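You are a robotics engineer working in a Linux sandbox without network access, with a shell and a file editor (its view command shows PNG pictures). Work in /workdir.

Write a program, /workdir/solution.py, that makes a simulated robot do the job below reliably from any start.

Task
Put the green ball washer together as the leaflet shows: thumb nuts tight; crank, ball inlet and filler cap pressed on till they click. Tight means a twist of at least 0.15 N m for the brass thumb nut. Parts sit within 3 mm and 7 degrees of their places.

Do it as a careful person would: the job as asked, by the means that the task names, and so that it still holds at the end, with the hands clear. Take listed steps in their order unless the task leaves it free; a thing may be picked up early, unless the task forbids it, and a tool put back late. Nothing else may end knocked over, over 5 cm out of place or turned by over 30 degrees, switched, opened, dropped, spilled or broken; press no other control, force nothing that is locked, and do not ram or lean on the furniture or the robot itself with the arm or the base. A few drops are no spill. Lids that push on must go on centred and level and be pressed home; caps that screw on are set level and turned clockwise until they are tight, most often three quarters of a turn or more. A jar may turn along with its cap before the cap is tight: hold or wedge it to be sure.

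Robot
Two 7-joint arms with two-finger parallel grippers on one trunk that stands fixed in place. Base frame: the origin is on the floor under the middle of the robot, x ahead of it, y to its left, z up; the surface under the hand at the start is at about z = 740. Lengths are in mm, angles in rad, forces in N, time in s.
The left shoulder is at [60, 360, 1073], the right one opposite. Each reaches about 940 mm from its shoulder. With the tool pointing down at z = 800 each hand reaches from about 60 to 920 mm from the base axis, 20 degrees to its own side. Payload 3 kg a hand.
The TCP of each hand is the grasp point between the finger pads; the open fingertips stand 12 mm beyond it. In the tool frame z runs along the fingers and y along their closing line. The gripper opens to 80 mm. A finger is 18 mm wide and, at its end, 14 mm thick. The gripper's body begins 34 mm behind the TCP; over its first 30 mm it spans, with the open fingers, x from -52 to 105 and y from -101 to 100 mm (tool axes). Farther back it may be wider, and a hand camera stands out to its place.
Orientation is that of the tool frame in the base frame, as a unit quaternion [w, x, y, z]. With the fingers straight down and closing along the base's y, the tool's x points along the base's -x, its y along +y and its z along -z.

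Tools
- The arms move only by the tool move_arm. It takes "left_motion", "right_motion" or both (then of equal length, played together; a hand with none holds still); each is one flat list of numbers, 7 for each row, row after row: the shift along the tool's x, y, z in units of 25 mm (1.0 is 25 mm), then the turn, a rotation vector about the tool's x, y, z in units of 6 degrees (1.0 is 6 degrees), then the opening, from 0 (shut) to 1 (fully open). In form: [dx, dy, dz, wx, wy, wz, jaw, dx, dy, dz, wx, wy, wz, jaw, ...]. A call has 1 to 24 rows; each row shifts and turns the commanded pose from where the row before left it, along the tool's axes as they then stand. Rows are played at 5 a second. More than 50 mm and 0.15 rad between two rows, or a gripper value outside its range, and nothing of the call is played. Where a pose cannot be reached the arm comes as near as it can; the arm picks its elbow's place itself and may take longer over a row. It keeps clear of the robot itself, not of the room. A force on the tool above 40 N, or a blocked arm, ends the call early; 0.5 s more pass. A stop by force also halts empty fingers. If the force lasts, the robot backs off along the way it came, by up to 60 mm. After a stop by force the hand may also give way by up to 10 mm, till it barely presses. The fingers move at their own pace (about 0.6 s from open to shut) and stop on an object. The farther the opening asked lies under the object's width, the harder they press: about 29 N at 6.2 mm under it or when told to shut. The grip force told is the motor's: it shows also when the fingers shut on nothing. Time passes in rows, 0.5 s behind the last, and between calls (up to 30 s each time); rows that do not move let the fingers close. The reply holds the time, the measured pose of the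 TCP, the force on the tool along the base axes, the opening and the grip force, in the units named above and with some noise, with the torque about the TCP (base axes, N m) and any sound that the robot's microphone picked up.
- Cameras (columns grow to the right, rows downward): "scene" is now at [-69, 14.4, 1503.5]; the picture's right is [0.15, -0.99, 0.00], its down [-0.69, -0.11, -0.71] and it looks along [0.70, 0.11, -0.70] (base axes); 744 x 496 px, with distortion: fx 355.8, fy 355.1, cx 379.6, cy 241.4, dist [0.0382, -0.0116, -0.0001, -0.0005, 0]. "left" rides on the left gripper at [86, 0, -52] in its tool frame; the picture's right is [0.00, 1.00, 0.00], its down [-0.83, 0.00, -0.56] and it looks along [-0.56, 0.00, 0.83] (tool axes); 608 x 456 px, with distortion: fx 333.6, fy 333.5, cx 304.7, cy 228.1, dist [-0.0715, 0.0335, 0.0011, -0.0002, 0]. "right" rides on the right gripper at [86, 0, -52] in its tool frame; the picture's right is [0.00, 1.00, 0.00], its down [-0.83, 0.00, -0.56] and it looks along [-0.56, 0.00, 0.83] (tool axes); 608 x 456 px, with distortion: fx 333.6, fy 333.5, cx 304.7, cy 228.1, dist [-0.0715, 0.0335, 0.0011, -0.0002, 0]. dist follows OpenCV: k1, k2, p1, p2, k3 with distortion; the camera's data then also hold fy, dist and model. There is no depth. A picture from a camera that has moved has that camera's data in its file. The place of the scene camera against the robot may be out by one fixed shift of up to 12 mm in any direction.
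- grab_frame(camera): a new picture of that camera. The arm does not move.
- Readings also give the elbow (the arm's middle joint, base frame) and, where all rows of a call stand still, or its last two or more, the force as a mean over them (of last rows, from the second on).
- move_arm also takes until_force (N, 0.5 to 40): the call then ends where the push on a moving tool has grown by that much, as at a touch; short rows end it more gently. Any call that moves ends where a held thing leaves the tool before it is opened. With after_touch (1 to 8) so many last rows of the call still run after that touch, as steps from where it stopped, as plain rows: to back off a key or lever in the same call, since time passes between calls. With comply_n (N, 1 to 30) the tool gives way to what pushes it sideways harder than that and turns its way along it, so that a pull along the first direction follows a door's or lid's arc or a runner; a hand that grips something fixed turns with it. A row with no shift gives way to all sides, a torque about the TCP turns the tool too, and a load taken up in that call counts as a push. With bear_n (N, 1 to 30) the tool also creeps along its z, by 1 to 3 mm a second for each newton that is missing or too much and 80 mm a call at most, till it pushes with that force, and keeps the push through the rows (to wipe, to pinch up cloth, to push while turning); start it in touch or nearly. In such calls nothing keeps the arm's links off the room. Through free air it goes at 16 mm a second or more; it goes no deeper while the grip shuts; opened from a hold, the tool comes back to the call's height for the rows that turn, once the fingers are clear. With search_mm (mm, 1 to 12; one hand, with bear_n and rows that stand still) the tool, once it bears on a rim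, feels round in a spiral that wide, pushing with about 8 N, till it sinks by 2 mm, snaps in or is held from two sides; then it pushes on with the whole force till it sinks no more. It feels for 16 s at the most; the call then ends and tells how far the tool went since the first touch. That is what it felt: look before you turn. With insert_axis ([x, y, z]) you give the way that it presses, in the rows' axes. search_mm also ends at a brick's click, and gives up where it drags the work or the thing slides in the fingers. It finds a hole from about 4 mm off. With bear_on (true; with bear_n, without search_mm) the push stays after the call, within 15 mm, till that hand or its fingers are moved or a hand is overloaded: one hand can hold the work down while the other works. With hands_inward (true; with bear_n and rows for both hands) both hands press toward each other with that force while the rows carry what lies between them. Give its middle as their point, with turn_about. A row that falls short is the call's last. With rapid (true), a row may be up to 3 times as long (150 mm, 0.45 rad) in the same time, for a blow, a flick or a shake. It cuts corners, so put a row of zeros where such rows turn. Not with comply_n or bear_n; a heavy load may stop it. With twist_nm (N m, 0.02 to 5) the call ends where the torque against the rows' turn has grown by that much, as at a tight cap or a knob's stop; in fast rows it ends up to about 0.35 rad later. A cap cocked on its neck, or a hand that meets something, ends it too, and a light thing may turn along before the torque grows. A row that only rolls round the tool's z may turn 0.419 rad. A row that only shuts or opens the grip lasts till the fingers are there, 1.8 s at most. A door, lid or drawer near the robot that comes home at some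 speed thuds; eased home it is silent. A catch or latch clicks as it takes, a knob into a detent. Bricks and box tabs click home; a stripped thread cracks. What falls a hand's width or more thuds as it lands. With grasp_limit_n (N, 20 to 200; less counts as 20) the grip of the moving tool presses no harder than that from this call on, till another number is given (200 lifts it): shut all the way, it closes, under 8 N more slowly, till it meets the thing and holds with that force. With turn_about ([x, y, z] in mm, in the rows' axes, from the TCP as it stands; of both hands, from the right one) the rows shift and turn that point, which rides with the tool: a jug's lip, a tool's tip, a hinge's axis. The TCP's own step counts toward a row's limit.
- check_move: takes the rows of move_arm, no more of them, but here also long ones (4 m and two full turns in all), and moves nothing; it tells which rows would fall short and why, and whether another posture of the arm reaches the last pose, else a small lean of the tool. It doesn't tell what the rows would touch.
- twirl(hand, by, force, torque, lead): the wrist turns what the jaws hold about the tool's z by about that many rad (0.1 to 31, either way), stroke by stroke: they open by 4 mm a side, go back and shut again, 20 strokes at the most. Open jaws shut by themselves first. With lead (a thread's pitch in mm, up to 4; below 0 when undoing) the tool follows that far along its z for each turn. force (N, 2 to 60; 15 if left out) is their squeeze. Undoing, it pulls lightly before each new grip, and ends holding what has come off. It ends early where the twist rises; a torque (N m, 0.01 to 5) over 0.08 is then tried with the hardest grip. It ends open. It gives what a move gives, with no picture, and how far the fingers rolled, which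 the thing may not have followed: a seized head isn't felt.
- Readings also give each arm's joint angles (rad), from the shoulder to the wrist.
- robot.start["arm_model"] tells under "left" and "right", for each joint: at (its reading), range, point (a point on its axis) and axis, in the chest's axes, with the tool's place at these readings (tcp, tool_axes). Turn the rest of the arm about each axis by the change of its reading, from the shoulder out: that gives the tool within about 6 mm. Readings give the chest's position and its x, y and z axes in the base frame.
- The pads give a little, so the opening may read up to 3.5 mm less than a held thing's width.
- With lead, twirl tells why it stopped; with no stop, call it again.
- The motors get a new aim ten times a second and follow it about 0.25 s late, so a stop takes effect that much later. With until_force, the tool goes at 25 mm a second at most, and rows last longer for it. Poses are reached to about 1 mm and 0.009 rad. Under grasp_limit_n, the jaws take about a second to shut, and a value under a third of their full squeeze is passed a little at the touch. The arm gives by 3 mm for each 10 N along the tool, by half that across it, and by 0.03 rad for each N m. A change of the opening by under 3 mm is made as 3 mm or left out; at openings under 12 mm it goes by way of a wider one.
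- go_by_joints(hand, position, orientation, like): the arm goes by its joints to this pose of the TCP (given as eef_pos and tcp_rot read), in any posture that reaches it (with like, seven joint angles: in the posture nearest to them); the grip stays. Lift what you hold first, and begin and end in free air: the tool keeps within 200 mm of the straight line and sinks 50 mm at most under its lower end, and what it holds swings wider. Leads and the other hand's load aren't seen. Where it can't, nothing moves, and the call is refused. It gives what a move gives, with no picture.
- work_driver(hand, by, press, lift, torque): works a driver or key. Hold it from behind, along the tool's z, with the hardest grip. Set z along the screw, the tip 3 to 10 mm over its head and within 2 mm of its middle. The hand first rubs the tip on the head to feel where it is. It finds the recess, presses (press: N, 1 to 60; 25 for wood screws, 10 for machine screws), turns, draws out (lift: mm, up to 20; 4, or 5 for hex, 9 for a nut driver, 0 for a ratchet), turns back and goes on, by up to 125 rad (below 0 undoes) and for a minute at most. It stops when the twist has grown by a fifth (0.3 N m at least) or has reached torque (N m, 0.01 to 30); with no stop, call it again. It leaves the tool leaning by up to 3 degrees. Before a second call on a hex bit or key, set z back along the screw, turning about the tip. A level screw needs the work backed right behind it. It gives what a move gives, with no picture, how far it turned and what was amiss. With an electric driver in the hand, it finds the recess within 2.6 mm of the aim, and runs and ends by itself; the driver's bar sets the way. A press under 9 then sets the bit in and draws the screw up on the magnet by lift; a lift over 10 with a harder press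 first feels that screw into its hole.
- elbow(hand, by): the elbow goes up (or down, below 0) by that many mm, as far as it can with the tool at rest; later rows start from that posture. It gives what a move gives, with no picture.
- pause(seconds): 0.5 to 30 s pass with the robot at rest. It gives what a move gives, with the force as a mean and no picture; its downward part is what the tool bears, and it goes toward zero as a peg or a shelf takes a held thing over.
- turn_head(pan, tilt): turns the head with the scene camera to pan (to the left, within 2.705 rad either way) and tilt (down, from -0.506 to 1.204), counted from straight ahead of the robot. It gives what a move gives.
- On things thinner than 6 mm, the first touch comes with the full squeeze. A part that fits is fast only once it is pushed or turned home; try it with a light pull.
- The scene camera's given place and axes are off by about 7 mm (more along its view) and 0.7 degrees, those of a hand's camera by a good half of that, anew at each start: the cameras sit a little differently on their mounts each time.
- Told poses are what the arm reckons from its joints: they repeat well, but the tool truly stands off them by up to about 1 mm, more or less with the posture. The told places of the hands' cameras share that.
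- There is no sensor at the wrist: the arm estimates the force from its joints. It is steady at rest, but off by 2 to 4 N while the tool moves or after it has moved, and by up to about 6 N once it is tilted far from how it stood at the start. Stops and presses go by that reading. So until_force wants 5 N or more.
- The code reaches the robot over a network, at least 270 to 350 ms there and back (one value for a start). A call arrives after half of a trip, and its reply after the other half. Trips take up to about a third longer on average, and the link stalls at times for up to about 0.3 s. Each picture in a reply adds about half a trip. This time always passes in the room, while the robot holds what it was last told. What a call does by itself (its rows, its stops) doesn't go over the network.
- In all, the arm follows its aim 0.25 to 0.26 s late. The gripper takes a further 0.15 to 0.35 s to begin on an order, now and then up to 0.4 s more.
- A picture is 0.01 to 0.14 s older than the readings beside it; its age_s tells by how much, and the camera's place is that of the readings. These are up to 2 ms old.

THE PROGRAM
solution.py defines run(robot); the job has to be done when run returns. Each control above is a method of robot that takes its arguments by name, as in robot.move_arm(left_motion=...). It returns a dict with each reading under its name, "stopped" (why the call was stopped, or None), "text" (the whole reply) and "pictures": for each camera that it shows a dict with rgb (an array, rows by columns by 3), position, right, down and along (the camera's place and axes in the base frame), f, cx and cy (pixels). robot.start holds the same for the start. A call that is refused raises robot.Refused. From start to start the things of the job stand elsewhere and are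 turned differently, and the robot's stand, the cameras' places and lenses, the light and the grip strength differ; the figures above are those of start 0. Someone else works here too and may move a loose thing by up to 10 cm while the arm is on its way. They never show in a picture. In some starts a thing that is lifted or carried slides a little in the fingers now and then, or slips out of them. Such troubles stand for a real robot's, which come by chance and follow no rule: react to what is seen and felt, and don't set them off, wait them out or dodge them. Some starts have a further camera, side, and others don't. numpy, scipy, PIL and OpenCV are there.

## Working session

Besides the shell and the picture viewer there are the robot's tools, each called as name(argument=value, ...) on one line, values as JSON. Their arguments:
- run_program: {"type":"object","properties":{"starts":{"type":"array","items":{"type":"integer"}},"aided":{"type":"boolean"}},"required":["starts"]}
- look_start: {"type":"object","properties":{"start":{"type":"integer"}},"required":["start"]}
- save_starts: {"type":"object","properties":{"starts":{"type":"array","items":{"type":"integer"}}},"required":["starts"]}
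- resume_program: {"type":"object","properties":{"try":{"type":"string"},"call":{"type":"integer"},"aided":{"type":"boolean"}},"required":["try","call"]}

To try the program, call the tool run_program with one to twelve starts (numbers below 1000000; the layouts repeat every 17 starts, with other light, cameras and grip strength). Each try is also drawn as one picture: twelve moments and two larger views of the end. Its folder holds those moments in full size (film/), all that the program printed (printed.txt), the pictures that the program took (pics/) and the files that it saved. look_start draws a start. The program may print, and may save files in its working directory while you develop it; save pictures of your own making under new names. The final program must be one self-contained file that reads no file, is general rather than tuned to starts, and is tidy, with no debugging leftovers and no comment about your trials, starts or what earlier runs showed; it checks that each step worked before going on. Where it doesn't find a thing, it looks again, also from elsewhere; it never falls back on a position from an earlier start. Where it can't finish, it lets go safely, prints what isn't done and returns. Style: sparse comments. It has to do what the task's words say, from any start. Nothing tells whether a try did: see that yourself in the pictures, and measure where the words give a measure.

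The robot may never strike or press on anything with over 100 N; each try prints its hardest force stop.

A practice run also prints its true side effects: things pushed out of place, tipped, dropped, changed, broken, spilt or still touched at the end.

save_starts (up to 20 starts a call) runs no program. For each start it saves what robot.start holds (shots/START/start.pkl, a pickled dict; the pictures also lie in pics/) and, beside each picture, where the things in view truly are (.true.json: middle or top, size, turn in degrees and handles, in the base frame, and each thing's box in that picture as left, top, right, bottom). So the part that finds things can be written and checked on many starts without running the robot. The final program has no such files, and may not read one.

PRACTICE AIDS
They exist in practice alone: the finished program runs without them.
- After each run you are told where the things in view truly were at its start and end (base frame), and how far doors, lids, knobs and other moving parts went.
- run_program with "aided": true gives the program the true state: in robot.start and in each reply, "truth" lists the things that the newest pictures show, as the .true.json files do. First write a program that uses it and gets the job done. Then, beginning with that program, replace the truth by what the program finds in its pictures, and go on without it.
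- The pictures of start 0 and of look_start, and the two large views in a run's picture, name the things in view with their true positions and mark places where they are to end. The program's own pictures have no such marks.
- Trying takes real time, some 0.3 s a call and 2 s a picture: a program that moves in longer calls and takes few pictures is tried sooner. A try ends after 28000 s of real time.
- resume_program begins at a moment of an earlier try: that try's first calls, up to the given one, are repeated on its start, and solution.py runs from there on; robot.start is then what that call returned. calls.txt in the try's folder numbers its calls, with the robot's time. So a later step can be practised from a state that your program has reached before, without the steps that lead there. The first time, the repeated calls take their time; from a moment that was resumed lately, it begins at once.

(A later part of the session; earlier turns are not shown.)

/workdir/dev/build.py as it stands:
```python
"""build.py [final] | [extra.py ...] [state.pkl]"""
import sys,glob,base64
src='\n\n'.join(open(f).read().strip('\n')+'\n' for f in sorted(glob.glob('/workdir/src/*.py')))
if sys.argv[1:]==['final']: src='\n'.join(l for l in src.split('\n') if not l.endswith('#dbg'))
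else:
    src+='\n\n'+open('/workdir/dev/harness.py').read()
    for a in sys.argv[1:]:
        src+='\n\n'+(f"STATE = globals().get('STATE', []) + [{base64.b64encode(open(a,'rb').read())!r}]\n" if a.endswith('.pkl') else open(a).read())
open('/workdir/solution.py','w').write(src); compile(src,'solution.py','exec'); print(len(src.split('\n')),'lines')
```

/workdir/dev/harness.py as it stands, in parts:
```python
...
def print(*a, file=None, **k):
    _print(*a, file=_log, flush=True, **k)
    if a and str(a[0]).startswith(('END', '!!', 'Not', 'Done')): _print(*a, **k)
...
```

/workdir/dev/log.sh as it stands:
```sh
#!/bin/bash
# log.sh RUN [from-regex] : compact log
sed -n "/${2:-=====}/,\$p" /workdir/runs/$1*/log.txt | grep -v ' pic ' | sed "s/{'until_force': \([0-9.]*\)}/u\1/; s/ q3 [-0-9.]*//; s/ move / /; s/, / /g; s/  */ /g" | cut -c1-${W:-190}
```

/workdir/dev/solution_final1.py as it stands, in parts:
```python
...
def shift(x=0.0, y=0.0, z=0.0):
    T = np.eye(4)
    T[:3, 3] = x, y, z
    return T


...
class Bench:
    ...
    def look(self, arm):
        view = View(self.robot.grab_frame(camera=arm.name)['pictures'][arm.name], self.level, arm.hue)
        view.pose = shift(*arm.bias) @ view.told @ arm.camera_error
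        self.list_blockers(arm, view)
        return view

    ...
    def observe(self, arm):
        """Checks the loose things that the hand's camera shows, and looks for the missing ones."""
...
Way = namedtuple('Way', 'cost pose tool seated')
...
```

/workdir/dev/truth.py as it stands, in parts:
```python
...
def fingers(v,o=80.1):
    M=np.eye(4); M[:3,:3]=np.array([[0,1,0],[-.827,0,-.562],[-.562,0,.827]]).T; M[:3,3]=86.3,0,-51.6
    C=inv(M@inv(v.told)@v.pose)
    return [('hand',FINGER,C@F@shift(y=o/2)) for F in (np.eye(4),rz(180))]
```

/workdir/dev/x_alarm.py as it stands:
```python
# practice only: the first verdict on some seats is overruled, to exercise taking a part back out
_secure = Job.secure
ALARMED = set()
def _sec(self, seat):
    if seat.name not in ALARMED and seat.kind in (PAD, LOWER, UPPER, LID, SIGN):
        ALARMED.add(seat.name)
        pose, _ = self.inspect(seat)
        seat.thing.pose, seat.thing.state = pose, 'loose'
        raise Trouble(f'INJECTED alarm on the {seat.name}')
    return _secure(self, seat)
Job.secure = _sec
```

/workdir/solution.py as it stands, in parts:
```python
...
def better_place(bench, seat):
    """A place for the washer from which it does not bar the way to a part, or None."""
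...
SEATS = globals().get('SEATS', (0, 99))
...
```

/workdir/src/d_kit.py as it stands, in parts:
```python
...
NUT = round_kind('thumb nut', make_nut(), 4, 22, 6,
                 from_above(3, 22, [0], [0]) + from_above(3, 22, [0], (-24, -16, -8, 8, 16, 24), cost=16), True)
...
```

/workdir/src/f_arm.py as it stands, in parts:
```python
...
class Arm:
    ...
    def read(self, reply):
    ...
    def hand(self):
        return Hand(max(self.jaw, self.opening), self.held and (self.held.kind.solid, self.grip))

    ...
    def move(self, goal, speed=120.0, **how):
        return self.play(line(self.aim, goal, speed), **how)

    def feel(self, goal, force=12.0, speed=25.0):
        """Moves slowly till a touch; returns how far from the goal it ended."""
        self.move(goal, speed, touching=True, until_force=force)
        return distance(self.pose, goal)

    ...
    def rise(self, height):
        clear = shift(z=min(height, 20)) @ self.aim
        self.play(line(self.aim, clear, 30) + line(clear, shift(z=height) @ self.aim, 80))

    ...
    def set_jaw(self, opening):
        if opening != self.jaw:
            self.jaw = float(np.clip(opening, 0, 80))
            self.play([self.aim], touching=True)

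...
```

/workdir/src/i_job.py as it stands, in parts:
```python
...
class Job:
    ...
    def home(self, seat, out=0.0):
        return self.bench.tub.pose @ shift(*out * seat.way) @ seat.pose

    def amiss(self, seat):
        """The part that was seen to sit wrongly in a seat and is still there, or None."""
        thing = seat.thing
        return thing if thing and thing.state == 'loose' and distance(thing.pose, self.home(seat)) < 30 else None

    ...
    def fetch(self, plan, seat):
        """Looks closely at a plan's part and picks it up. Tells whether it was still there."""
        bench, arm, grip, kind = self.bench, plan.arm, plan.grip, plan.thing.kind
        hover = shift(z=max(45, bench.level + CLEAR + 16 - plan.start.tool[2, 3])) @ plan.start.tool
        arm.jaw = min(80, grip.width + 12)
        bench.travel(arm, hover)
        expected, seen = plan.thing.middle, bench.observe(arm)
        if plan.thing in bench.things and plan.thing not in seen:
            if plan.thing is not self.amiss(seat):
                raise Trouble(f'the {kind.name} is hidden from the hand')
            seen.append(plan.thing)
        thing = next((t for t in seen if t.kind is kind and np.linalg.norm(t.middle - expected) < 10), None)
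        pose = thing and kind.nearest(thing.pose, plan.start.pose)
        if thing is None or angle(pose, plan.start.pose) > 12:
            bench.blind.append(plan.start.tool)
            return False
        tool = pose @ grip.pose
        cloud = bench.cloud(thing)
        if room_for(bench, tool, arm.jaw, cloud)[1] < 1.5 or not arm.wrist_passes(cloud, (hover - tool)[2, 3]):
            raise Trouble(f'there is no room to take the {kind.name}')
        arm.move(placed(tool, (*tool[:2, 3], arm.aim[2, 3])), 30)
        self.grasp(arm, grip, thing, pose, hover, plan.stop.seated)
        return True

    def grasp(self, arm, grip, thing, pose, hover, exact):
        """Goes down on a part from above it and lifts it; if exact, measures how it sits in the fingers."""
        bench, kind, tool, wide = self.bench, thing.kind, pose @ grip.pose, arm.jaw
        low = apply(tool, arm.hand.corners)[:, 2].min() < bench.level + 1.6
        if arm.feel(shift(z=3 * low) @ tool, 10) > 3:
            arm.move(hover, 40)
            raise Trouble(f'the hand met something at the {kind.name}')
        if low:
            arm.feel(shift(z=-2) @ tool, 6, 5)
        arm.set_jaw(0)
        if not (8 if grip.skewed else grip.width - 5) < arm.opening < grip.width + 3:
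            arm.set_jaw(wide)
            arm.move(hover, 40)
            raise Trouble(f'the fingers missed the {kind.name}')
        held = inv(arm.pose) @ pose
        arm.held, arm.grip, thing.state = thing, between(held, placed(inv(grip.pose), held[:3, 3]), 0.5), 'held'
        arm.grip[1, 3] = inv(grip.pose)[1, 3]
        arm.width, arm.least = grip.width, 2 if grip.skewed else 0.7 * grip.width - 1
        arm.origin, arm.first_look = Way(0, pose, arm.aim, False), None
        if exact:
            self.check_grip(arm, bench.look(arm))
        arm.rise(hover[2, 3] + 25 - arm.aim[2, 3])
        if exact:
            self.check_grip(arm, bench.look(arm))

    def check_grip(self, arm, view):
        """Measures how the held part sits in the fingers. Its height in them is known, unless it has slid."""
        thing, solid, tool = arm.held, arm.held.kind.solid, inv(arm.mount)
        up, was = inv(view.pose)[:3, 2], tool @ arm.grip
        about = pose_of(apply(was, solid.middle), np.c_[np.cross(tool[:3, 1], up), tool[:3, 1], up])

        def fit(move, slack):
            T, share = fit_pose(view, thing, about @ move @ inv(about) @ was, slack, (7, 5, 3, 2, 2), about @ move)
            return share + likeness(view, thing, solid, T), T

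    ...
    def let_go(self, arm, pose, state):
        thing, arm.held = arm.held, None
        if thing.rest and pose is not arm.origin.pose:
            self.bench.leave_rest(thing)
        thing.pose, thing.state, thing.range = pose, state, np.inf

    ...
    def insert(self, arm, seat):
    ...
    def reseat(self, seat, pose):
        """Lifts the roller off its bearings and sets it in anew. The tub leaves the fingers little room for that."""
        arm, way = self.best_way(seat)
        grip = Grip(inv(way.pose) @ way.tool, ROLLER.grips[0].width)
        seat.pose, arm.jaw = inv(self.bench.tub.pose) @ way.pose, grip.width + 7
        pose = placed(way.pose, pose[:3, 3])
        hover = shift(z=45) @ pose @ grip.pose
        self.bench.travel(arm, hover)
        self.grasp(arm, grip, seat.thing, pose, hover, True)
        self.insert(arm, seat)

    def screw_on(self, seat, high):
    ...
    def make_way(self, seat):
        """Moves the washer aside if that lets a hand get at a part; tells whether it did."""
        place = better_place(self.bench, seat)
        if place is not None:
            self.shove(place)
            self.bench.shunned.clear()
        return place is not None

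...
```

run_program(starts=[193,184,190], aided=false)

```text
start 193: the program ran to its end; ended at 706 s after 298 calls; force stops 0; side effects: none; picture: runs/045_start193/film.png
truly, at the start (base frame, mm): blue brush pad middle [849.0, 194.0, 770.0], turned -91.0 degrees; white lower bearing middle [763.0, -49.0, 748.0], turned -91.0 degrees; black upper bearing middle [784.0, -264.0, 756.0], turned -103.0 degrees; blue brush pad middle [809.0, 316.0, 770.0], turned -125.0 degrees; white lower bearing middle [657.0, -208.0, 748.0], turned -86.0 degrees; black upper bearing middle [713.0, -226.0, 756.0], turned -76.0 degrees; cream brush roller middle [856.0, -138.0, 772.0], turned -24.0 degrees; green washer lid middle [660.0, 244.0, 752.0], turned -92.0 degrees; white flag sign middle [903.0, 339.0, 780.0], turned -112.0 degrees; red-handled crank middle [572.0, -109.0, 750.0], turned 26.0 degrees; brass thumb nut middle [671.0, -145.0, 746.0], turned -107.0 degrees; brass thumb nut middle [594.0, -308.0, 746.0], turned -81.0 degrees; brass thumb nut middle [545.0, -193.0, 746.0], turned -75.0 degrees; brass thumb nut middle [597.0, -182.0, 746.0], turned -92.0 degrees; yellow ball inlet middle [558.0, 384.0, 755.0], turned -66.0 degrees; blue filler cap middle [790.0, 428.0, 750.0], turned -67.0 degrees
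truly, at the end (base frame, mm): blue brush pad middle [810.0, 64.0, 809.0], turned -67.0 degrees; white lower bearing middle [763.0, -49.0, 748.0], turned -91.0 degrees; black upper bearing middle [784.0, -264.0, 756.0], turned -103.0 degrees; blue brush pad middle [793.0, 327.0, 770.0], turned -122.0 degrees; white lower bearing middle [657.0, -208.0, 748.0], turned -86.0 degrees; black upper bearing middle [713.0, -226.0, 756.0], turned -76.0 degrees; cream brush roller middle [856.0, -138.0, 772.0], turned -24.0 degrees; green washer lid middle [660.0, 244.0, 752.0], turned -92.0 degrees; white flag sign middle [903.0, 339.0, 780.0], turned -112.0 degrees; red-handled crank middle [572.0, -109.0, 750.0], turned 26.0 degrees; brass thumb nut middle [671.0, -145.0, 746.0], turned -107.0 degrees; brass thumb nut middle [594.0, -308.0, 746.0], turned -81.0 degrees; brass thumb nut middle [545.0, -193.0, 746.0], turned -75.0 degrees; brass thumb nut middle [597.0, -182.0, 746.0], turned -92.0 degrees; yellow ball inlet middle [558.0, 384.0, 755.0], turned -66.0 degrees; blue filler cap middle [790.0, 428.0, 750.0], turned -67.0 degrees
!! Stuck the far brush pad does not go home
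Not fitted ['far brush pad', 'near brush pad', 'right lower bearing', 'left lower bearing', 'roller', 'right upper bearing', 'left upper bearing', 'crank', 'lid', 'near right thumb nut', 'near left thumb nut', 'far left thumb nut', 'far right thumb nut', 'filler cap', 'ball inlet', 'sign'] unsure []
TROUBLES ['INJECTED alarm on the far brush pad', 'the brush pad slipped out of the fingers', 'the brush pad has shifted in the fingers', 'the far brush pad does not go in', 'the far brush pad does not go in', 'the far brush pad does not go in'] {'STOPOVER': 1, 'SEARCHED': 10, 'SLID': 3, 'LOST': 2}
END calls 298 robot time 705 real 832 cpu 65

start 184: the program ran to its end; ended at 489 s after 203 calls; force stops 0; side effects: none; picture: runs/045_start184/film.png
truly, at the start (base frame, mm): blue brush pad middle [839.0, 268.0, 770.0], turned -106.0 degrees; white lower bearing middle [805.0, 45.0, 748.0], turned -58.0 degrees; black upper bearing middle [657.0, -136.0, 756.0], turned -115.0 degrees; blue brush pad middle [844.0, 435.0, 770.0], turned -107.0 degrees; white lower bearing middle [720.0, -83.0, 748.0], turned -102.0 degrees; black upper bearing middle [712.0, -158.0, 756.0], turned -89.0 degrees; cream brush roller middle [789.0, -107.0, 772.0], turned -4.0 degrees; green washer lid middle [698.0, 336.0, 752.0], turned -93.0 degrees; white flag sign middle [766.0, 505.0, 780.0], turned -105.0 degrees; red-handled crank middle [586.0, -46.0, 750.0], turned 1.0 degrees; brass thumb nut middle [657.0, -7.0, 746.0], turned -85.0 degrees; brass thumb nut middle [580.0, -118.0, 746.0], turned -69.0 degrees; brass thumb nut middle [662.0, -54.0, 746.0], turned -69.0 degrees; brass thumb nut middle [564.0, -182.0, 746.0], turned -61.0 degrees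; yellow ball inlet middle [627.0, 514.0, 755.0], turned -71.0 degrees; blue filler cap middle [703.0, 455.0, 750.0], turned -89.0 degrees
truly, at the end (base frame, mm): blue brush pad middle [662.0, 85.0, 809.0], turned 141.0 degrees; white lower bearing middle [805.0, 45.0, 748.0], turned -58.0 degrees; black upper bearing middle [657.0, -136.0, 756.0], turned -115.0 degrees; blue brush pad middle [756.0, 203.0, 809.0], turned -39.0 degrees; white lower bearing middle [720.0, -83.0, 748.0], turned -102.0 degrees; black upper bearing middle [712.0, -158.0, 756.0], turned -89.0 degrees; cream brush roller middle [789.0, -107.0, 772.0], turned -4.0 degrees; green washer lid middle [697.0, 340.0, 752.0], turned -92.0 degrees; white flag sign middle [766.0, 505.0, 780.0], turned -105.0 degrees; red-handled crank middle [586.0, -46.0, 750.0], turned 1.0 degrees; brass thumb nut middle [657.0, -7.0, 746.0], turned -85.0 degrees; brass thumb nut middle [580.0, -118.0, 746.0], turned -69.0 degrees; brass thumb nut middle [662.0, -54.0, 746.0], turned -69.0 degrees; brass thumb nut middle [564.0, -182.0, 746.0], turned -61.0 degrees; yellow ball inlet middle [627.0, 514.0, 755.0], turned -71.0 degrees; blue filler cap middle [703.0, 455.0, 750.0], turned -89.0 degrees
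!! Stuck no brush pad was found
Not fitted ['near brush pad', 'right lower bearing', 'left lower bearing', 'roller', 'right upper bearing', 'left upper bearing', 'crank', 'lid', 'near right thumb nut', 'near left thumb nut', 'far left thumb nut', 'far right thumb nut', 'filler cap', 'ball inlet', 'sign'] unsure []
TROUBLES ['INJECTED alarm on the far brush pad', 'INJECTED alarm on the near brush pad', 'the brush pad slipped out of the fingers', 'no brush pad was found'] {'STOPOVER': 2, 'SEARCHED': 1}
END calls 203 robot time 489 real 516 cpu 69

start 190: the program ran to its end; ended at 867 s after 338 calls; force stops 0; side effects: none; picture: runs/045_start190/film.png
truly, at the start (base frame, mm): blue brush pad middle [775.0, 264.0, 770.0], turned -105.0 degrees; white lower bearing middle [781.0, -70.0, 748.0], turned -118.0 degrees; black upper bearing middle [639.0, -186.0, 756.0], turned -111.0 degrees; blue brush pad middle [820.0, 325.0, 770.0], turned -93.0 degrees; white lower bearing middle [694.0, -204.0, 748.0], turned -79.0 degrees; black upper bearing middle [717.0, -258.0, 756.0], turned -64.0 degrees; cream brush roller middle [792.0, -183.0, 772.0], turned 5.0 degrees; green washer lid middle [649.0, 236.0, 752.0], turned -87.0 degrees; white flag sign middle [883.0, 338.0, 780.0], turned -105.0 degrees; red-handled crank middle [584.0, -96.0, 750.0], turned 17.0 degrees; brass thumb nut middle [576.0, -217.0, 746.0], turned -118.0 degrees; brass thumb nut middle [618.0, -325.0, 746.0], turned -89.0 degrees; brass thumb nut middle [670.0, -124.0, 746.0], turned -110.0 degrees; brass thumb nut middle [640.0, -269.0, 746.0], turned -70.0 degrees; yellow ball inlet middle [612.0, 393.0, 755.0], turned -97.0 degrees; blue filler cap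 middle [775.0, 402.0, 750.0], turned -92.0 degrees
truly, at the end (base frame, mm): blue brush pad middle [822.0, 234.0, 770.0], turned 175.0 degrees; white lower bearing middle [781.0, -70.0, 748.0], turned -118.0 degrees; black upper bearing middle [639.0, -186.0, 756.0], turned -111.0 degrees; blue brush pad middle [816.0, 62.0, 809.0], turned -70.0 degrees; white lower bearing middle [694.0, -204.0, 748.0], turned -79.0 degrees; black upper bearing middle [717.0, -258.0, 756.0], turned -64.0 degrees; cream brush roller middle [792.0, -183.0, 772.0], turned 5.0 degrees; green washer lid middle [649.0, 236.0, 752.0], turned -87.0 degrees; white flag sign middle [883.0, 338.0, 780.0], turned -105.0 degrees; red-handled crank middle [584.0, -96.0, 750.0], turned 17.0 degrees; brass thumb nut middle [576.0, -217.0, 746.0], turned -118.0 degrees; brass thumb nut middle [618.0, -325.0, 746.0], turned -89.0 degrees; brass thumb nut middle [670.0, -124.0, 746.0], turned -110.0 degrees; brass thumb nut middle [640.0, -269.0, 746.0], turned -70.0 degrees; yellow ball inlet middle [612.0, 393.0, 755.0], turned -97.0 degrees; blue filler cap middle [775.0, 402.0, 750.0], turned -92.0 degrees
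!! Stuck the far brush pad does not go home
Not fitted ['far brush pad', 'near brush pad', 'right lower bearing', 'left lower bearing', 'roller', 'right upper bearing', 'left upper bearing', 'crank', 'lid', 'near right thumb nut', 'near left thumb nut', 'far left thumb nut', 'far right thumb nut', 'filler cap', 'ball inlet', 'sign'] unsure []
TROUBLES ['INJECTED alarm on the far brush pad', 'the brush pad slipped out of the fingers', 'the far brush pad does not go in', 'the brush pad slipped out of the fingers', 'there is no room to take the brush pad', 'there is no room to take the brush pad', 'the far brush pad does not go in', 'the far brush pad does not go in'] {'STOPOVER': 9, 'SHOVE': 2, 'SEARCHED': 9, 'SLID': 3, 'LOST': 3}
END calls 338 robot time 866 real 1014 cpu 135
```

```bash
cd /workdir && W=190 dev/log.sh 045_start193 INJECTED | head -50; echo ......; W=190 dev/log.sh 045_start184 INJECTED | head -48
```

```text
Trouble: INJECTED alarm on the far brush pad.
PLAN far brush pad 5.8s cost 42.0 left w37.2134572681199 skewed STOPOVER tool [797.2 47.8 820.4 | -4.6 -6.8 -59.8] -> [674.3 399.8 779.8 | -4.2 -7.3 -59.9]
 #51 140s l n10 [796.8 48.4 870.6] F[0.4 -1.9 0.8] o49.1 g0.0 
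 #52 141s l n2 [797.0 47.4 865.5] F[1.3 -1.3 -0.7] o49.1 g0.2 u12.0 
 observe 0.4s nut0.0 pad1.3 
 #54 143s l n1 [797.9 48.4 865.3] F[1.4 -0.9 0.0] o49.1 g0.0 
 #55 146s l n9 [798.1 49.5 820.7] F[0.6 -0.2 0.4] o49.1 g0.0 u10 
 #56 151s l n1 [798.6 50.0 821.1] F[4.0 0.3 -0.6] o35.6 g39.9 
 #57 154s l n10 [796.3 51.9 874.5] F[-2.4 3.2 -24.0] o28.8 g38.8 
 #58 159s l n18 [668.1 394.5 925.4] F[1.8 -1.8 0.2] o0.0 g30.1 
Trouble: the brush pad slipped out of the fingers.
 #59 161s l n5 [668.3 394.3 954.7] F[0.4 -1.5 -1.3] o0.0 g30.3 
 #60 164s l n11 [631.5 393.3 920.1] F[0.2 -0.6 0.4] o79.9 g0.1 
 spot brush pad [832.1 321.8 770.5] up [0 0 1] yaw 75 0.52+0.64 vis 0.36 range 359 
 observe 0.7s lid1.3 inle0.6 
 #62 168s l n12 [656.9 411.8 883.6] F[-1.3 -0.8 0.4] o79.9 g0.0 
 observe 0.3s lid0.3 inle0.5 cap1.9 
 #64 174s l n21 [661.1 377.6 883.6] F[-0.2 0.5 0.4] o79.9 g0.2 
 observe 0.1s inle0.8 pad0.6 
 #66 178s l n12 [607.2 297.0 938.6] F[1.0 -0.3 -0.5] o79.9 g0.1 
 spot brush pad [839.8 314.9 770.5] up [0 0 1] yaw 68 0.52+0.57 vis 0.32 range 388 next [0 0 1] 0.52+0.52
 observe 0.7s lid1.1 inle0.4 
 #68 182s l n7 [747.0 287.5 938.3] F[-0.4 -0.9 -0.4] o79.9 g0.1 
 spot brush pad [858.4 -17.1 749.7] up [1 0 0] yaw 27 0.48+0.70 vis 0.01 range 439 
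 observe 0.7s lid0.6 pad0.0 sign0.3 cap0.0 
 #70 186s l n8 [772.2 192.8 893.0] F[-0.4 -0.1 0.5] o79.9 g0.2 
 spot brush pad [858.4 -29.7 749.7] up [1 0 0] yaw 111 0.64+0.70 vis 0.17 range 375 next [1 0 0] 0.63+0.67
 observe 0.6s pad0.3 
 #72 190s l n8 [590.1 188.4 892.7] F[0.6 -1.4 0.9] o79.9 g0.1 
 spot brush pad [893.2 316. 749.7] up [1 0 0] yaw 74 0.62+0.57 vis 0.02 range 434 next [-1 0 0] 0.60+0.52
 observe 0.7s lid1.0 
 #74 194s l n11 [681.0 446.8 928.7] F[0.3 -1.3 -0.1] o79.9 g0.0 
 observe 0.1s cap0.6 
 #76 197s l n7 [811.8 365.9 893.0] F[-0.3 0.2 -0.6] o79.9 g0.1 
 observe 0.2s pad0.4 sign0.7 cap1.4 
 #78 200s l n9 [581.9 366.9 892.6] F[1.4 -0.6 -1.2] o79.9 g0.1 
 observe 0.2s lid0.6 inle0.2 
 #80 205s l n12 [546.9 47.2 892.2] F[0.4 0.9 -0.8] o79.9 g0.2 
 observe 0.1s cran1.2 
 #82 210s l n18 [430.0 471.2 1020.8] F[0.7 -1.7 -2.0] o79.9 g0.1 
 #83 213s r n12 [610.2 -205.2 944.6] F[1.1 -0.3 1.0] o79.9 g0.0 
 observe 0.6s cran1.4 nut0.3 nut0.2 nut0.3 nut0.7 bear0.0 bear0.9 
 #85 216s r n7 [749.5 -194.8 944.3] F[0.3 -0.1 -0.5] o79.9 g0.0 
 observe 0.3s nut0.5 bear0.3 bear0.2 bear0.7 roll0.3 bear0.2 
 #87 220s r n9 [759.9 -116.3 892.2] F[1.1 -0.3 0.1] o79.9 g0.0 
 spot brush pad [857.5 150. 770.5] up [0 0 1] yaw 24 0.64+0.86 vis 0.15 range 401 next [0 0 1] 0.63+0.69
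 observe 0.9s nut0.8 roll0.2 bear0.5 
 #89 224s r n7 [594.0 -94.8 898.3] F[1.1 0.3 -0.2] o79.9 g0.1 
 observe 0.2s cran0.3 nut0.7 nut0.2 nut1.1 bear0.9 bear0.7 bear0.0 
 #91 228s r n11 [683.1 -355.4 934.4] F[0.4 1.2 -0.6] o79.9 g0.1 
......
Trouble: INJECTED alarm on the far brush pad.
PLAN far brush pad 3.9s cost 40.0 left w33.1808900349933 skewed STOPOVER tool [797.4 148.4 818.9 | 0.3 -0.3 -67.7] -> [834.5 444.4 778.8 | -0.0 -0.0 -67.5]
 #51 139s l n11 [797.6 147.9 870.9] F[0.7 0.5 -0.2] o45.2 g0.1 
 #52 140s l n2 [797.1 148.3 862.8] F[1.2 -1.7 1.9] o45.2 g0.0 u12.0 
 spot brush pad [817.4 119.8 770.8] up [0 0 1] yaw 128 0.62+0.86 vis 0.08 range 196 next [0 0 1] 0.62+0.52
 observe 0.7s pad1.2 
 #54 143s l n1 [798.1 149.9 863.3] F[0.4 -0.4 1.2] o45.2 g0.1 
 #55 145s l n9 [797.7 149.0 818.6] F[0.6 -1.3 2.9] o45.2 g0.1 u10 
 #56 151s l n1 [799.2 150.5 818.8] F[6.3 1.8 -0.3] o30.9 g34.5 
 #57 154s l n10 [795.0 152.5 871.5] F[-1.5 4.1 -24.9] o29.6 g35.1 
 #58 158s l n16 [831.4 443.5 927.0] F[0.3 -0.3 0.1] o17.3 g34.6 
 #59 162s l n13 [832.4 442.7 1051.7] F[0.9 0.5 0.4] o17.3 g35.0 
 #60 166s go_b l n0 [430.0 469.5 1020.6] F[2.6 -0.6 -0.8] M[0.16 0.32 -0.05] o17.3 g34.7 
 #61 170s l n15 [834.1 443.5 872.5] F[-0.5 0.5 0.1] o17.3 g35.4 
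 observe 0.1s cap1.9 sign1.1 
 #63 176s l n19 [834.9 443.8 796.0] F[0.7 1.2 1.4] o17.0 g34.9 u10 stopped in row 19 (left hand): TOUCH
 #64 178s l n4 [834.2 443.5 796.0] F[0.0 0.1 5.6] o17.0 g35.2 u6 
 #65 180s l n1 [834.0 443.5 795.8] F[-1.3 0.2 1.1] o45.2 g0.0 
 #66 183s l n11 [833.7 443.8 877.6] F[0.9 0.3 0.1] o45.2 g0.1 
PLAN far brush pad 0.4s cost 9.9 left w50 tool [839.3 446.4 800.5 | 0.0 -10.0 0.0] -> [801.9 150.7 839.8 | -0.0 -10.0 -0.0]
 #67 186s l n11 [839.1 446.6 845.1] F[2.0 -0.8 2.0] o62.2 g0.1 
 spot brush pad [835.3 449.8 770.8] up [0 0 1] yaw 24 0.91+0.96 vis 1.00 range 151 
 observe 0.3s +brush pad 
PLAN far brush pad 0.5s cost 11.5 left w50 tool [841.8 452.6 801.5 | 4.1 -19.7 23.3] -> [801.9 150.7 840.8 | -0.0 -20.0 -0.0]
 #69 190s l n6 [841.3 451.8 846.4] F[-0.4 1.5 0.1] o62.2 g0.0 
 observe 0.1s pad0.4 
 #71 192s l n1 [841.3 451.8 846.5] F[2.2 0.9 1.7] o62.2 g0.0 
 #72 194s l n9 [841.6 452.2 802.5] F[0.9 0.8 1.7] o62.2 g0.1 u10 
 #73 196s l n1 [841.3 452.1 802.3] F[0.8 0.9 1.7] o49.0 g35.2 
 fit brush pad [-0.1 -0.1 0.0 | -0.2 -0.2 -0.2] share 0.84 like 0.98
 #75 200s l n10 [842.2 451.8 871.7] F[-0.9 0.4 -1.1] o49.0 g35.4 
 fit brush pad [-0.1 -0.0 -0.0 | -0.1 -0.1 0.0] share 0.83 like 0.98
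 #77 205s l n18 [801.7 150.6 945.7] F[1.2 0.7 -0.2] o49.0 g34.7 
 #78 207s l n7 [801.9 150.5 913.5] F[0.9 -1.7 1.3] o49.0 g34.6 u12.0 
 fit brush pad [0.1 0.0 -0.0 | 0.0 -0.2 0.1] share 0.81 like 0.97
 washer [0.4 0.15 0. ] [0.15]
 #80 211s l n8 [693.8 151.3 1001.3] F[-0.3 0.8 0.3] o49.0 g34.9 
 washer [0.04 0.08 0.18] [0.22]
 #82 214s l n10 [706.5 127.7 1002.0] F[0.6 1.7 2.1] o49.0 g35.5 
 washer [-0.18 0.13 0.19] [0.84]
 #84 218s l n9 [826.4 164.7 930.6] F[1.6 0.5 0.0] o49.0 g35.3 
 #85 220s l n4 [826.9 165.5 913.3] F[0.5 -1.2 0.2] o49.0 g34.9 u12.0 
 fit brush pad [-0.0 -0.0 -0.0 | -0.0 -0.0 -0.1] share 0.85 like 0.98
 washer [-0.61 0.3 -0.06] [0.73]
 #87 222s l n2 [825.8 165.3 906.3] F[0.2 0.6 1.8] o49.0 g34.7 
 #88 226s l n14 [826.4 165.9 855.8] F[1.1 -0.1 1.0] o49.0 g34.2 u8 
 rise 14.0 left 14.3
 #89 227s l n1 [826.4 165.9 855.8] F[1.2 -0.2 1.5] o56.1 g0.1 
```

```bash
cd /workdir && python3 - <<'E'
def sub(f,a,b):
    s=open(f).read(); assert s.count(a)==1,(f,a,s.count(a)); open(f,'w').write(s.replace(a,b))
J='src/i_job.py'
sub(J,'''        """Looks closely at a plan's part and picks it up. Tells whether it was still there."""''',
'''        """Looks closely at a plan's part and picks it up. Tells whether it is in the hand."""''')
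sub(J,'''        expected, seen = plan.thing.middle, bench.observe(arm)
        if plan.thing in bench.things and plan.thing not in seen:
            if plan.thing is not self.amiss(seat):
''','''        expected, in_seat, seen = plan.thing.middle, plan.thing is self.amiss(seat), bench.observe(arm)
        if plan.thing in bench.things and plan.thing not in seen:
            if not in_seat:
''')
sub(J,'''        self.grasp(arm, grip, thing, pose, hover, plan.stop.seated)
        return True

    def grasp(self, arm, grip, thing, pose, hover, exact):
        """Goes down on a part from above it and lifts it; if exact, measures how it sits in the fingers."""
''','''        return self.grasp(arm, grip, thing, pose, hover, plan.stop.seated, seat if in_seat else None)

    def grasp(self, arm, grip, thing, pose, hover, exact, seat):
        """Goes down on a part from above it and lifts it; if exact, measures how it sits in the fingers.

        A part in a seat is first tried with a light pull, and left there if it is fast. Tells whether it was lifted.
        """
''')
sub(J,'''        arm.origin, arm.first_look = Way(0, pose, arm.aim, False), None
        if exact:
            self.check_grip(arm, bench.look(arm))
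        arm.rise(hover[2, 3] + 25 - arm.aim[2, 3])
        if exact:
            self.check_grip(arm, bench.look(arm))
''','''        arm.origin, arm.first_look = Way(0, pose, arm.aim, False), None
        if seat and arm.feel(shift(z=12) @ arm.aim, 9, 6) > 7:
            print('   FAST')  #dbg
            arm.move(arm.origin.tool, 10, touching=True)
            seat.arm, seat.fast = arm, kind is not NUT
            self.let_go(arm, self.home(seat), 'seated')
            arm.set_jaw(wide)
            arm.move(hover, 40)
            return False
        if exact:
            self.check_grip(arm, bench.look(arm))
        arm.rise(hover[2, 3] + 25 - arm.aim[2, 3])
        if exact:
            self.check_grip(arm, bench.look(arm))
        return True
''')
sub(J,'''        self.grasp(arm, grip, seat.thing, pose, hover, True)
        self.insert(arm, seat)
''','''        if self.grasp(arm, grip, seat.thing, pose, hover, True, seat):
            self.insert(arm, seat)
''')
E
python3 dev/build.py dev/x_alarm.py
```

```text
2588 lines
```

```bash
cd /workdir && python3 - <<'E'
def sub(f,a,b):
    s=open(f).read(); assert s.count(a)==1,(f,a,s.count(a)); open(f,'w').write(s.replace(a,b))
sub('src/i_job.py',"seat.arm, seat.fast = arm, kind is not NUT","seat.thing, seat.arm, seat.fast = thing, arm, kind is not NUT")
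E
python3 dev/build.py dev/x_alarm.py
```

```text
2588 lines
```

run_program(starts=[193,184,190], aided=false)

```text
start 193: the program ran to its end; ended at 1594 s after 672 calls; force stops 0; side effects: none; picture: runs/046_start193/film.png
truly, at the start (base frame, mm): blue brush pad middle [849.0, 194.0, 770.0], turned -91.0 degrees; white lower bearing middle [763.0, -49.0, 748.0], turned -91.0 degrees; black upper bearing middle [784.0, -264.0, 756.0], turned -103.0 degrees; blue brush pad middle [809.0, 316.0, 770.0], turned -125.0 degrees; white lower bearing middle [657.0, -208.0, 748.0], turned -86.0 degrees; black upper bearing middle [713.0, -226.0, 756.0], turned -76.0 degrees; cream brush roller middle [856.0, -138.0, 772.0], turned -24.0 degrees; green washer lid middle [660.0, 244.0, 752.0], turned -92.0 degrees; white flag sign middle [903.0, 339.0, 780.0], turned -112.0 degrees; red-handled crank middle [572.0, -109.0, 750.0], turned 26.0 degrees; brass thumb nut middle [671.0, -145.0, 746.0], turned -107.0 degrees; brass thumb nut middle [594.0, -308.0, 746.0], turned -81.0 degrees; brass thumb nut middle [545.0, -193.0, 746.0], turned -75.0 degrees; brass thumb nut middle [597.0, -182.0, 746.0], turned -92.0 degrees; yellow ball inlet middle [558.0, 384.0, 755.0], turned -66.0 degrees; blue filler cap middle [790.0, 428.0, 750.0], turned -67.0 degrees
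truly, at the end (base frame, mm): cream brush roller middle [718.0, 41.0, 807.0], turned -178.0 degrees; green washer lid middle [718.0, 51.0, 852.0], turned -88.0 degrees; white flag sign middle [723.0, 51.0, 880.0], turned -88.0 degrees; red-handled crank middle [721.0, -44.0, 786.0], turned 174.0 degrees; brass thumb nut middle [791.0, 117.0, 851.0], turned -95.0 degrees; brass thumb nut middle [795.0, -9.0, 851.0], turned 70.0 degrees; brass thumb nut middle [641.0, 112.0, 851.0], turned -64.0 degrees; brass thumb nut middle [645.0, -14.0, 851.0], turned -98.0 degrees; yellow ball inlet middle [671.0, 50.0, 854.0], turned -94.0 degrees; blue filler cap middle [773.0, 54.0, 848.0], turned -94.0 degrees
Not fitted [] unsure []
TROUBLES ['INJECTED alarm on the far brush pad', 'INJECTED alarm on the near brush pad', 'the fingers missed the lower bearing', 'INJECTED alarm on the right lower bearing', 'INJECTED alarm on the left lower bearing', 'INJECTED alarm on the right upper bearing', 'INJECTED alarm on the left upper bearing', 'INJECTED alarm on the lid', 'INJECTED alarm on the sign'] {'STOPOVER': 4, 'SEARCHED': 2, 'SLID': 1, 'LOST': 1}
END calls 672 robot time 1594 real 2231 cpu 96

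start 184: the program ran to its end; ended at 1510 s after 642 calls; force stops 0; side effects: none; picture: runs/046_start184/film.png
truly, at the start (base frame, mm): blue brush pad middle [839.0, 268.0, 770.0], turned -106.0 degrees; white lower bearing middle [805.0, 45.0, 748.0], turned -58.0 degrees; black upper bearing middle [657.0, -136.0, 756.0], turned -115.0 degrees; blue brush pad middle [844.0, 435.0, 770.0], turned -107.0 degrees; white lower bearing middle [720.0, -83.0, 748.0], turned -102.0 degrees; black upper bearing middle [712.0, -158.0, 756.0], turned -89.0 degrees; cream brush roller middle [789.0, -107.0, 772.0], turned -4.0 degrees; green washer lid middle [698.0, 336.0, 752.0], turned -93.0 degrees; white flag sign middle [766.0, 505.0, 780.0], turned -105.0 degrees; red-handled crank middle [586.0, -46.0, 750.0], turned 1.0 degrees; brass thumb nut middle [657.0, -7.0, 746.0], turned -85.0 degrees; brass thumb nut middle [580.0, -118.0, 746.0], turned -69.0 degrees; brass thumb nut middle [662.0, -54.0, 746.0], turned -69.0 degrees; brass thumb nut middle [564.0, -182.0, 746.0], turned -61.0 degrees; yellow ball inlet middle [627.0, 514.0, 755.0], turned -71.0 degrees; blue filler cap middle [703.0, 455.0, 750.0], turned -89.0 degrees
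truly, at the end (base frame, mm): cream brush roller middle [717.0, 140.0, 807.0], turned 180.0 degrees; green washer lid middle [718.0, 151.0, 852.0], turned -90.0 degrees; white flag sign middle [724.0, 151.0, 880.0], turned -90.0 degrees; red-handled crank middle [715.0, 55.0, 786.0], turned 179.0 degrees; brass thumb nut middle [792.0, 87.0, 851.0], turned -158.0 degrees; brass thumb nut middle [642.0, 213.0, 851.0], turned -52.0 degrees; brass thumb nut middle [792.0, 213.0, 851.0], turned -61.0 degrees; brass thumb nut middle [642.0, 87.0, 851.0], turned -72.0 degrees; yellow ball inlet middle [671.0, 151.0, 854.0], turned -100.0 degrees; blue filler cap middle [773.0, 151.0, 848.0], turned -104.0 degrees; wooden sign holder middle [766.0, 505.0, 750.0], turned -105.0 degrees
Not fitted [] unsure []
TROUBLES ['INJECTED alarm on the far brush pad', 'INJECTED alarm on the near brush pad', 'INJECTED alarm on the right lower bearing', 'INJECTED alarm on the left lower bearing', 'INJECTED alarm on the right upper bearing', 'INJECTED alarm on the left upper bearing', 'INJECTED alarm on the lid', 'INJECTED alarm on the sign'] {'STOPOVER': 3, 'SEARCHED': 10, 'SLID': 3}
END calls 642 robot time 1509 real 2128 cpu 83

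start 190: the program ran to its end; ended at 680 s after 256 calls; force stops 0; side effects: none; picture: runs/046_start190/film.png
truly, at the start (base frame, mm): blue brush pad middle [775.0, 264.0, 770.0], turned -105.0 degrees; white lower bearing middle [781.0, -70.0, 748.0], turned -118.0 degrees; black upper bearing middle [639.0, -186.0, 756.0], turned -111.0 degrees; blue brush pad middle [820.0, 325.0, 770.0], turned -93.0 degrees; white lower bearing middle [694.0, -204.0, 748.0], turned -79.0 degrees; black upper bearing middle [717.0, -258.0, 756.0], turned -64.0 degrees; cream brush roller middle [792.0, -183.0, 772.0], turned 5.0 degrees; green washer lid middle [649.0, 236.0, 752.0], turned -87.0 degrees; white flag sign middle [883.0, 338.0, 780.0], turned -105.0 degrees; red-handled crank middle [584.0, -96.0, 750.0], turned 17.0 degrees; brass thumb nut middle [576.0, -217.0, 746.0], turned -118.0 degrees; brass thumb nut middle [618.0, -325.0, 746.0], turned -89.0 degrees; brass thumb nut middle [670.0, -124.0, 746.0], turned -110.0 degrees; brass thumb nut middle [640.0, -269.0, 746.0], turned -70.0 degrees; yellow ball inlet middle [612.0, 393.0, 755.0], turned -97.0 degrees; blue filler cap middle [775.0, 402.0, 750.0], turned -92.0 degrees
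truly, at the end (base frame, mm): blue brush pad middle [642.0, 52.0, 809.0], turned 91.0 degrees; white lower bearing middle [781.0, -70.0, 748.0], turned -118.0 degrees; black upper bearing middle [639.0, -186.0, 756.0], turned -111.0 degrees; blue brush pad middle [793.0, 54.0, 809.0], turned -89.0 degrees; white lower bearing middle [694.0, -204.0, 748.0], turned -79.0 degrees; black upper bearing middle [717.0, -258.0, 756.0], turned -64.0 degrees; cream brush roller middle [792.0, -183.0, 772.0], turned 5.0 degrees; green washer lid middle [649.0, 236.0, 752.0], turned -87.0 degrees; white flag sign middle [883.0, 344.0, 780.0], turned -105.0 degrees; red-handled crank middle [584.0, -96.0, 750.0], turned 17.0 degrees; brass thumb nut middle [576.0, -217.0, 746.0], turned -118.0 degrees; brass thumb nut middle [618.0, -325.0, 746.0], turned -89.0 degrees; brass thumb nut middle [670.0, -124.0, 746.0], turned -110.0 degrees; brass thumb nut middle [640.0, -269.0, 746.0], turned -70.0 degrees; yellow ball inlet middle [612.0, 393.0, 755.0], turned -97.0 degrees; blue filler cap middle [775.0, 402.0, 750.0], turned -92.0 degrees
!! Stuck no brush pad was found
Not fitted ['near brush pad', 'right lower bearing', 'left lower bearing', 'roller', 'right upper bearing', 'left upper bearing', 'crank', 'lid', 'near right thumb nut', 'near left thumb nut', 'far left thumb nut', 'far right thumb nut', 'filler cap', 'ball inlet', 'sign'] unsure []
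TROUBLES ['INJECTED alarm on the far brush pad', 'the brush pad slipped out of the fingers', 'the hand met something at the brush pad', 'the hand met something at the brush pad', 'INJECTED alarm on the near brush pad', 'no brush pad was found'] {'STOPOVER': 10, 'SHOVE': 2, 'SLID': 1, 'LOST': 3}
END calls 256 robot time 679 real 672 cpu 114
```

```bash
cd /workdir; for s in 193 184; do echo "--- $s"; grep -n -B1 "FAST" runs/046_start$s/log.txt | cut -c1-150; grep -n "=====\|INJECTED\|FAST\|SEARCHED\|'until_force': 9" runs/046_start$s/log.txt | cut -c1-130 | grep -v nut | head -60; done
```

```text
--- 193
133-  #58 151s move l n10 [797.6, 52.0, 818.7] F[4.7, -2.2, -3.0]  o30.1 g39.0 q3 0.3 {'until_force': 9} stopped in row 8 (left hand): TOUCH
134:   FAST
--
190-  #96 246s move r n10 [639.0, 48.5, 818.3] F[1.2, -0.8, 1.1]  o30.1 g39.1 q3 0.2 {'until_force': 9} stopped in row 6 (right hand): TOUCH
191:   FAST
94:===== far brush pad
122:Trouble: INJECTED alarm on the far brush pad.
133:  #58 151s move l n10 [797.6, 52.0, 818.7] F[4.7, -2.2, -3.0]  o30.1 g39.0 q3 0.3 {'until_force': 9} stopped in row 8 (left ha
134:   FAST
141:===== near brush pad
179:Trouble: INJECTED alarm on the near brush pad.
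190:  #96 246s move r n10 [639.0, 48.5, 818.3] F[1.2, -0.8, 1.1]  o30.1 g39.1 q3 0.2 {'until_force': 9} stopped in row 6 (right ha
191:   FAST
198:===== right lower bearing
265:Trouble: INJECTED alarm on the right lower bearing.
276:  #149 379s move l n10 [717.6, -0.2, 821.1] F[-0.5, -1.0, -1.9]  o13.5 g38.7 q3 0.5 {'until_force': 9} 
301:===== left lower bearing
350:Trouble: INJECTED alarm on the left lower bearing.
359:  #203 511s move l n10 [716.2, 104.5, 821.9] F[0.4, -1.3, -2.3]  o13.5 g38.9 q3 0.6 {'until_force': 9} 
378:===== roller
412:===== right upper bearing
439:Trouble: INJECTED alarm on the right upper bearing.
447:  #257 615s move r n10 [718.1, 0.0, 847.0] F[3.5, 1.8, -1.5]  o13.7 g39.5 q3 -0.0 {'until_force': 9} 
462:   SEARCHED [ 0.88  0.26 -0.59]
469:===== left upper bearing
496:Trouble: INJECTED alarm on the left upper bearing.
505:  #294 708s move l n10 [717.1, 103.8, 847.2] F[0.6, -0.8, -0.5]  o13.7 g39.5 q3 0.7 {'until_force': 9} 
525:===== crank
556:   SEARCHED [  2.05 -12.52  -0.01]
581:===== lid
612:Trouble: INJECTED alarm on the lid.
627:  #368 875s move l n10 [723.8, 51.8, 872.1] F[0.8, -0.9, -3.8]  o69.8 g39.1 q3 0.6 {'until_force': 9} 
946:===== filler cap
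977:===== ball inlet
1009:===== sign
1039:Trouble: INJECTED alarm on the sign.
1047:  #659 1572s move l n10 [722.4, 50.8, 919.6] F[-0.3, -0.7, -1.8]  o59.9 g38.8 q3 2.0 {'until_force': 9} 
--- 184
174-  #80 205s move l n10 [799.0, 152.2, 818.9] F[2.8, 2.4, 0.8]  o30.3 g35.2 q3 0.2 {'until_force': 9} stopped in row 6 (left hand): TOUCH
175:   FAST
--
221-  #110 275s move l n10 [641.3, 150.9, 817.0] F[-4.1, 3.8, -1.5]  o35.0 g34.4 q3 0.1 {'until_force': 9} stopped in row 6 (left hand): TOUCH
222:   FAST
133:===== far brush pad
164:Trouble: INJECTED alarm on the far brush pad.
174:  #80 205s move l n10 [799.0, 152.2, 818.9] F[2.8, 2.4, 0.8]  o30.3 g35.2 q3 0.2 {'until_force': 9} stopped in row 6 (left han
175:   FAST
182:===== near brush pad
212:Trouble: INJECTED alarm on the near brush pad.
221:  #110 275s move l n10 [641.3, 150.9, 817.0] F[-4.1, 3.8, -1.5]  o35.0 g34.4 q3 0.1 {'until_force': 9} stopped in row 6 (left 
222:   FAST
229:===== right lower bearing
262:   SEARCHED [-1.74  0.06  0.29]
269:Trouble: INJECTED alarm on the right lower bearing.
278:  #143 355s move l n10 [720.0, 98.1, 822.2] F[-1.0, 2.1, 0.1]  o13.6 g34.6 q3 0.2 {'until_force': 9} 
293:   SEARCHED [-1.47  0.06  0.47]
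300:===== left lower bearing
350:   SEARCHED [-0.51 -0.54  0.1 ]
357:Trouble: INJECTED alarm on the left lower bearing.
366:  #201 496s move l n10 [718.9, 202.9, 822.0] F[0.7, -0.4, -0.3]  o13.6 g34.9 q3 0.1 {'until_force': 9} 
382:   SEARCHED [-0.32  0.11  0.28]
389:===== roller
421:===== right upper bearing
443:   SEARCHED [-0.98  0.22 -0.01]
450:Trouble: INJECTED alarm on the right upper bearing.
458:  #257 605s move l n10 [720.8, 98.4, 847.9] F[0.4, 0.1, -1.4]  o13.6 g35.3 q3 0.1 {'until_force': 9} 
477:===== left upper bearing
505:Trouble: INJECTED alarm on the left upper bearing.
513:  #292 671s move l n10 [719.1, 203.5, 847.8] F[-1.3, -0.3, -0.2]  o13.6 g34.5 q3 0.2 {'until_force': 9} 
528:   SEARCHED [ 0.29 -0.09  0.71]
535:===== crank
563:   SEARCHED [-0.37 -0.43  0.72]
577:===== lid
609:   SEARCHED [-0.8   0.47  0.39]
616:Trouble: INJECTED alarm on the lid.
633:  #364 841s move l n10 [727.2, 152.0, 871.8] F[0.5, 1.7, -2.9]  o70.0 g34.8 q3 0.2 {'until_force': 9} 
802:   SEARCHED [-1.86 -0.57  6.  ]
872:   SEARCHED [-1.51 -0.94  6.05]
930:===== filler cap
960:===== ball inlet
991:===== sign
1018:Trouble: INJECTED alarm on the sign.
1026:  #630 1489s move l n10 [721.3, 151.4, 920.1] F[0.4, 0.2, -2.5]  o59.8 g35.1 q3 0.1 {'until_force': 9} 
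```

```bash
cd /workdir && W=170 dev/log.sh 046_start190 "INJECTED alarm on the near" | head -40
```

```text
Trouble: INJECTED alarm on the near brush pad.
PLAN near brush pad 5.2s cost 39.2 left w37.21345726811988 skewed STOPOVER tool [641.7 51.1 816.9 | 0.5 -0.7 -58.7] -> [801.3 325.0 778.6 | -0.0 -0.0 -60.0]
PLAN near brush pad 0.5s cost 12.4 left w50 tool [637.2 49.5 837.0 | 0.0 -0.8 1.3] -> [592.7 48.7 838.1 | 0.0 -0.0 1.2]
SHOVE [719.0 51.4 740.8 | 0.0 0.0 1.2] -> [674.0 50.4 740.8 | 0.0 0.0 1.2]
 #155 449s l n18 [429.9 470.4 1020.3] F[-0.8 -1.9 -0.4] o56.2 g0.0 
 #156 453s r n19 [651.9 50.6 1002.2] F[2.7 1.4 0.2] o80.0 g0.1 
 washer [-0.04 -0.38 0.03] [0.87]
 #158 458s r n15 [634.8 50.1 842.8] F[2.8 1.5 0.6] o23.2 g0.1 
 #159 464s r n1 [633.3 50.0 842.2] F[-0.7 0.4 1.8] o8.5 g42.5 
 #160 469s r n21 [590.6 46.3 842.0] F[16.8 0.9 -8.0] o8.5 g42.2 u36 
 #161 471s r n1 [590.6 46.2 842.0] F[3.9 1.6 -0.2] o23.5 g0.0 
 #162 473s r n8 [583.9 49.2 882.2] F[2.0 1.5 -1.2] o23.5 g0.1 
 #163 477s r n15 [645.3 45.8 1010.1] F[4.2 0.0 0.0] o23.5 g0.2 
 washer [ 0.28 -0.05 -0.09] [0.83]
 shoved [676.5 47.3 740.8 | 0.0 0.0 1.2]
PLAN near brush pad 0.5s cost 14.1 right w4 tool [637.2 49.5 838.0 | -0.6 -0.7 91.3] -> [595.2 45.6 839.1 | 0.0 -0.0 91.2]
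 #165 482s r n15 [637.4 49.5 882.6] F[2.3 -0.6 0.6] o16.5 g0.0 
 spot brush pad [575.1 95. 749.8] up [1 0 0] yaw -75 0.67+0.77 vis 0.01 range 235 next [1 0 0] 0.65+0.75
 spot brush pad [571.8 110.1 770.6] up [0 0 1] yaw 29 0.53+0.55 vis 0.00 range 229 next [0 0 1] 0.52+0.08
 observe 1.4s LOST brush pad [644.58 49.66 808.9 ]
 #167 490s r n22 [429.3 -469.9 1020.9] F[4.0 1.5 -1.1] o16.5 g0.1 
 #168 494s l n16 [613.8 48.6 918.7] F[0.0 -1.3 0.7] o80.0 g0.1 
 observe 0.3s cran1.5 nut0.0 lid3.0 
 #170 498s l n12 [639.4 64.2 882.8] F[-1.8 0.0 -1.3] o80.0 g0.1 
 observe 0.5s 
 #172 504s l n21 [639.8 34.9 882.1] F[1.4 -1.4 -1.9] o80.0 g0.1 
 observe 0.5s bear0.8 
 #174 508s l n12 [567.3 296.4 937.6] F[-0.3 -3.2 -0.3] o80.0 g0.1 
 observe 0.2s lid0.5 inle0.0 
 #176 511s l n7 [707.6 285.7 938.3] F[-1.6 -0.1 -2.1] o80.0 g0.0 
 observe 0.2s lid0.2 cap0.0 inle0.0 
 #178 514s l n8 [732.5 190.2 892.3] F[-3.9 -0.6 -1.0] o80.0 g0.0 
 observe 0.2s lid0.4 
 #180 518s l n8 [548.9 185.4 891.7] F[-0.5 -0.6 0.2] o80.0 g0.0 
 observe 0.6s lid0.7 
 #182 522s l n11 [640.9 447.2 928.0] F[-2.2 -1.3 0.0] o80.0 g0.1 
 observe 0.1s cap0.0 inle0.0 
 #184 525s l n7 [770.2 366.4 892.3] F[-1.6 -0.1 -1.5] o80.0 g0.1 
 observe 0.1s cap0.0 
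 #186 528s l n9 [540.2 367.3 891.6] F[-0.2 -0.4 -2.1] o80.0 g0.0 
```

```bash
cd /workdir && python3 - <<'E'
def sub(f,a,b):
    s=open(f).read(); assert s.count(a)==1,(f,a,s.count(a)); open(f,'w').write(s.replace(a,b))
sub('src/i_job.py',"        place = better_place(self.bench, seat)\n","        place = None if self.amiss(seat) else better_place(self.bench, seat)\n")
E
python3 dev/build.py && cp -r src src_bak13 && grep -c "x_alarm\|INJECTED\|^SEATS=" solution.py
```

```text
2575 lines
0
```

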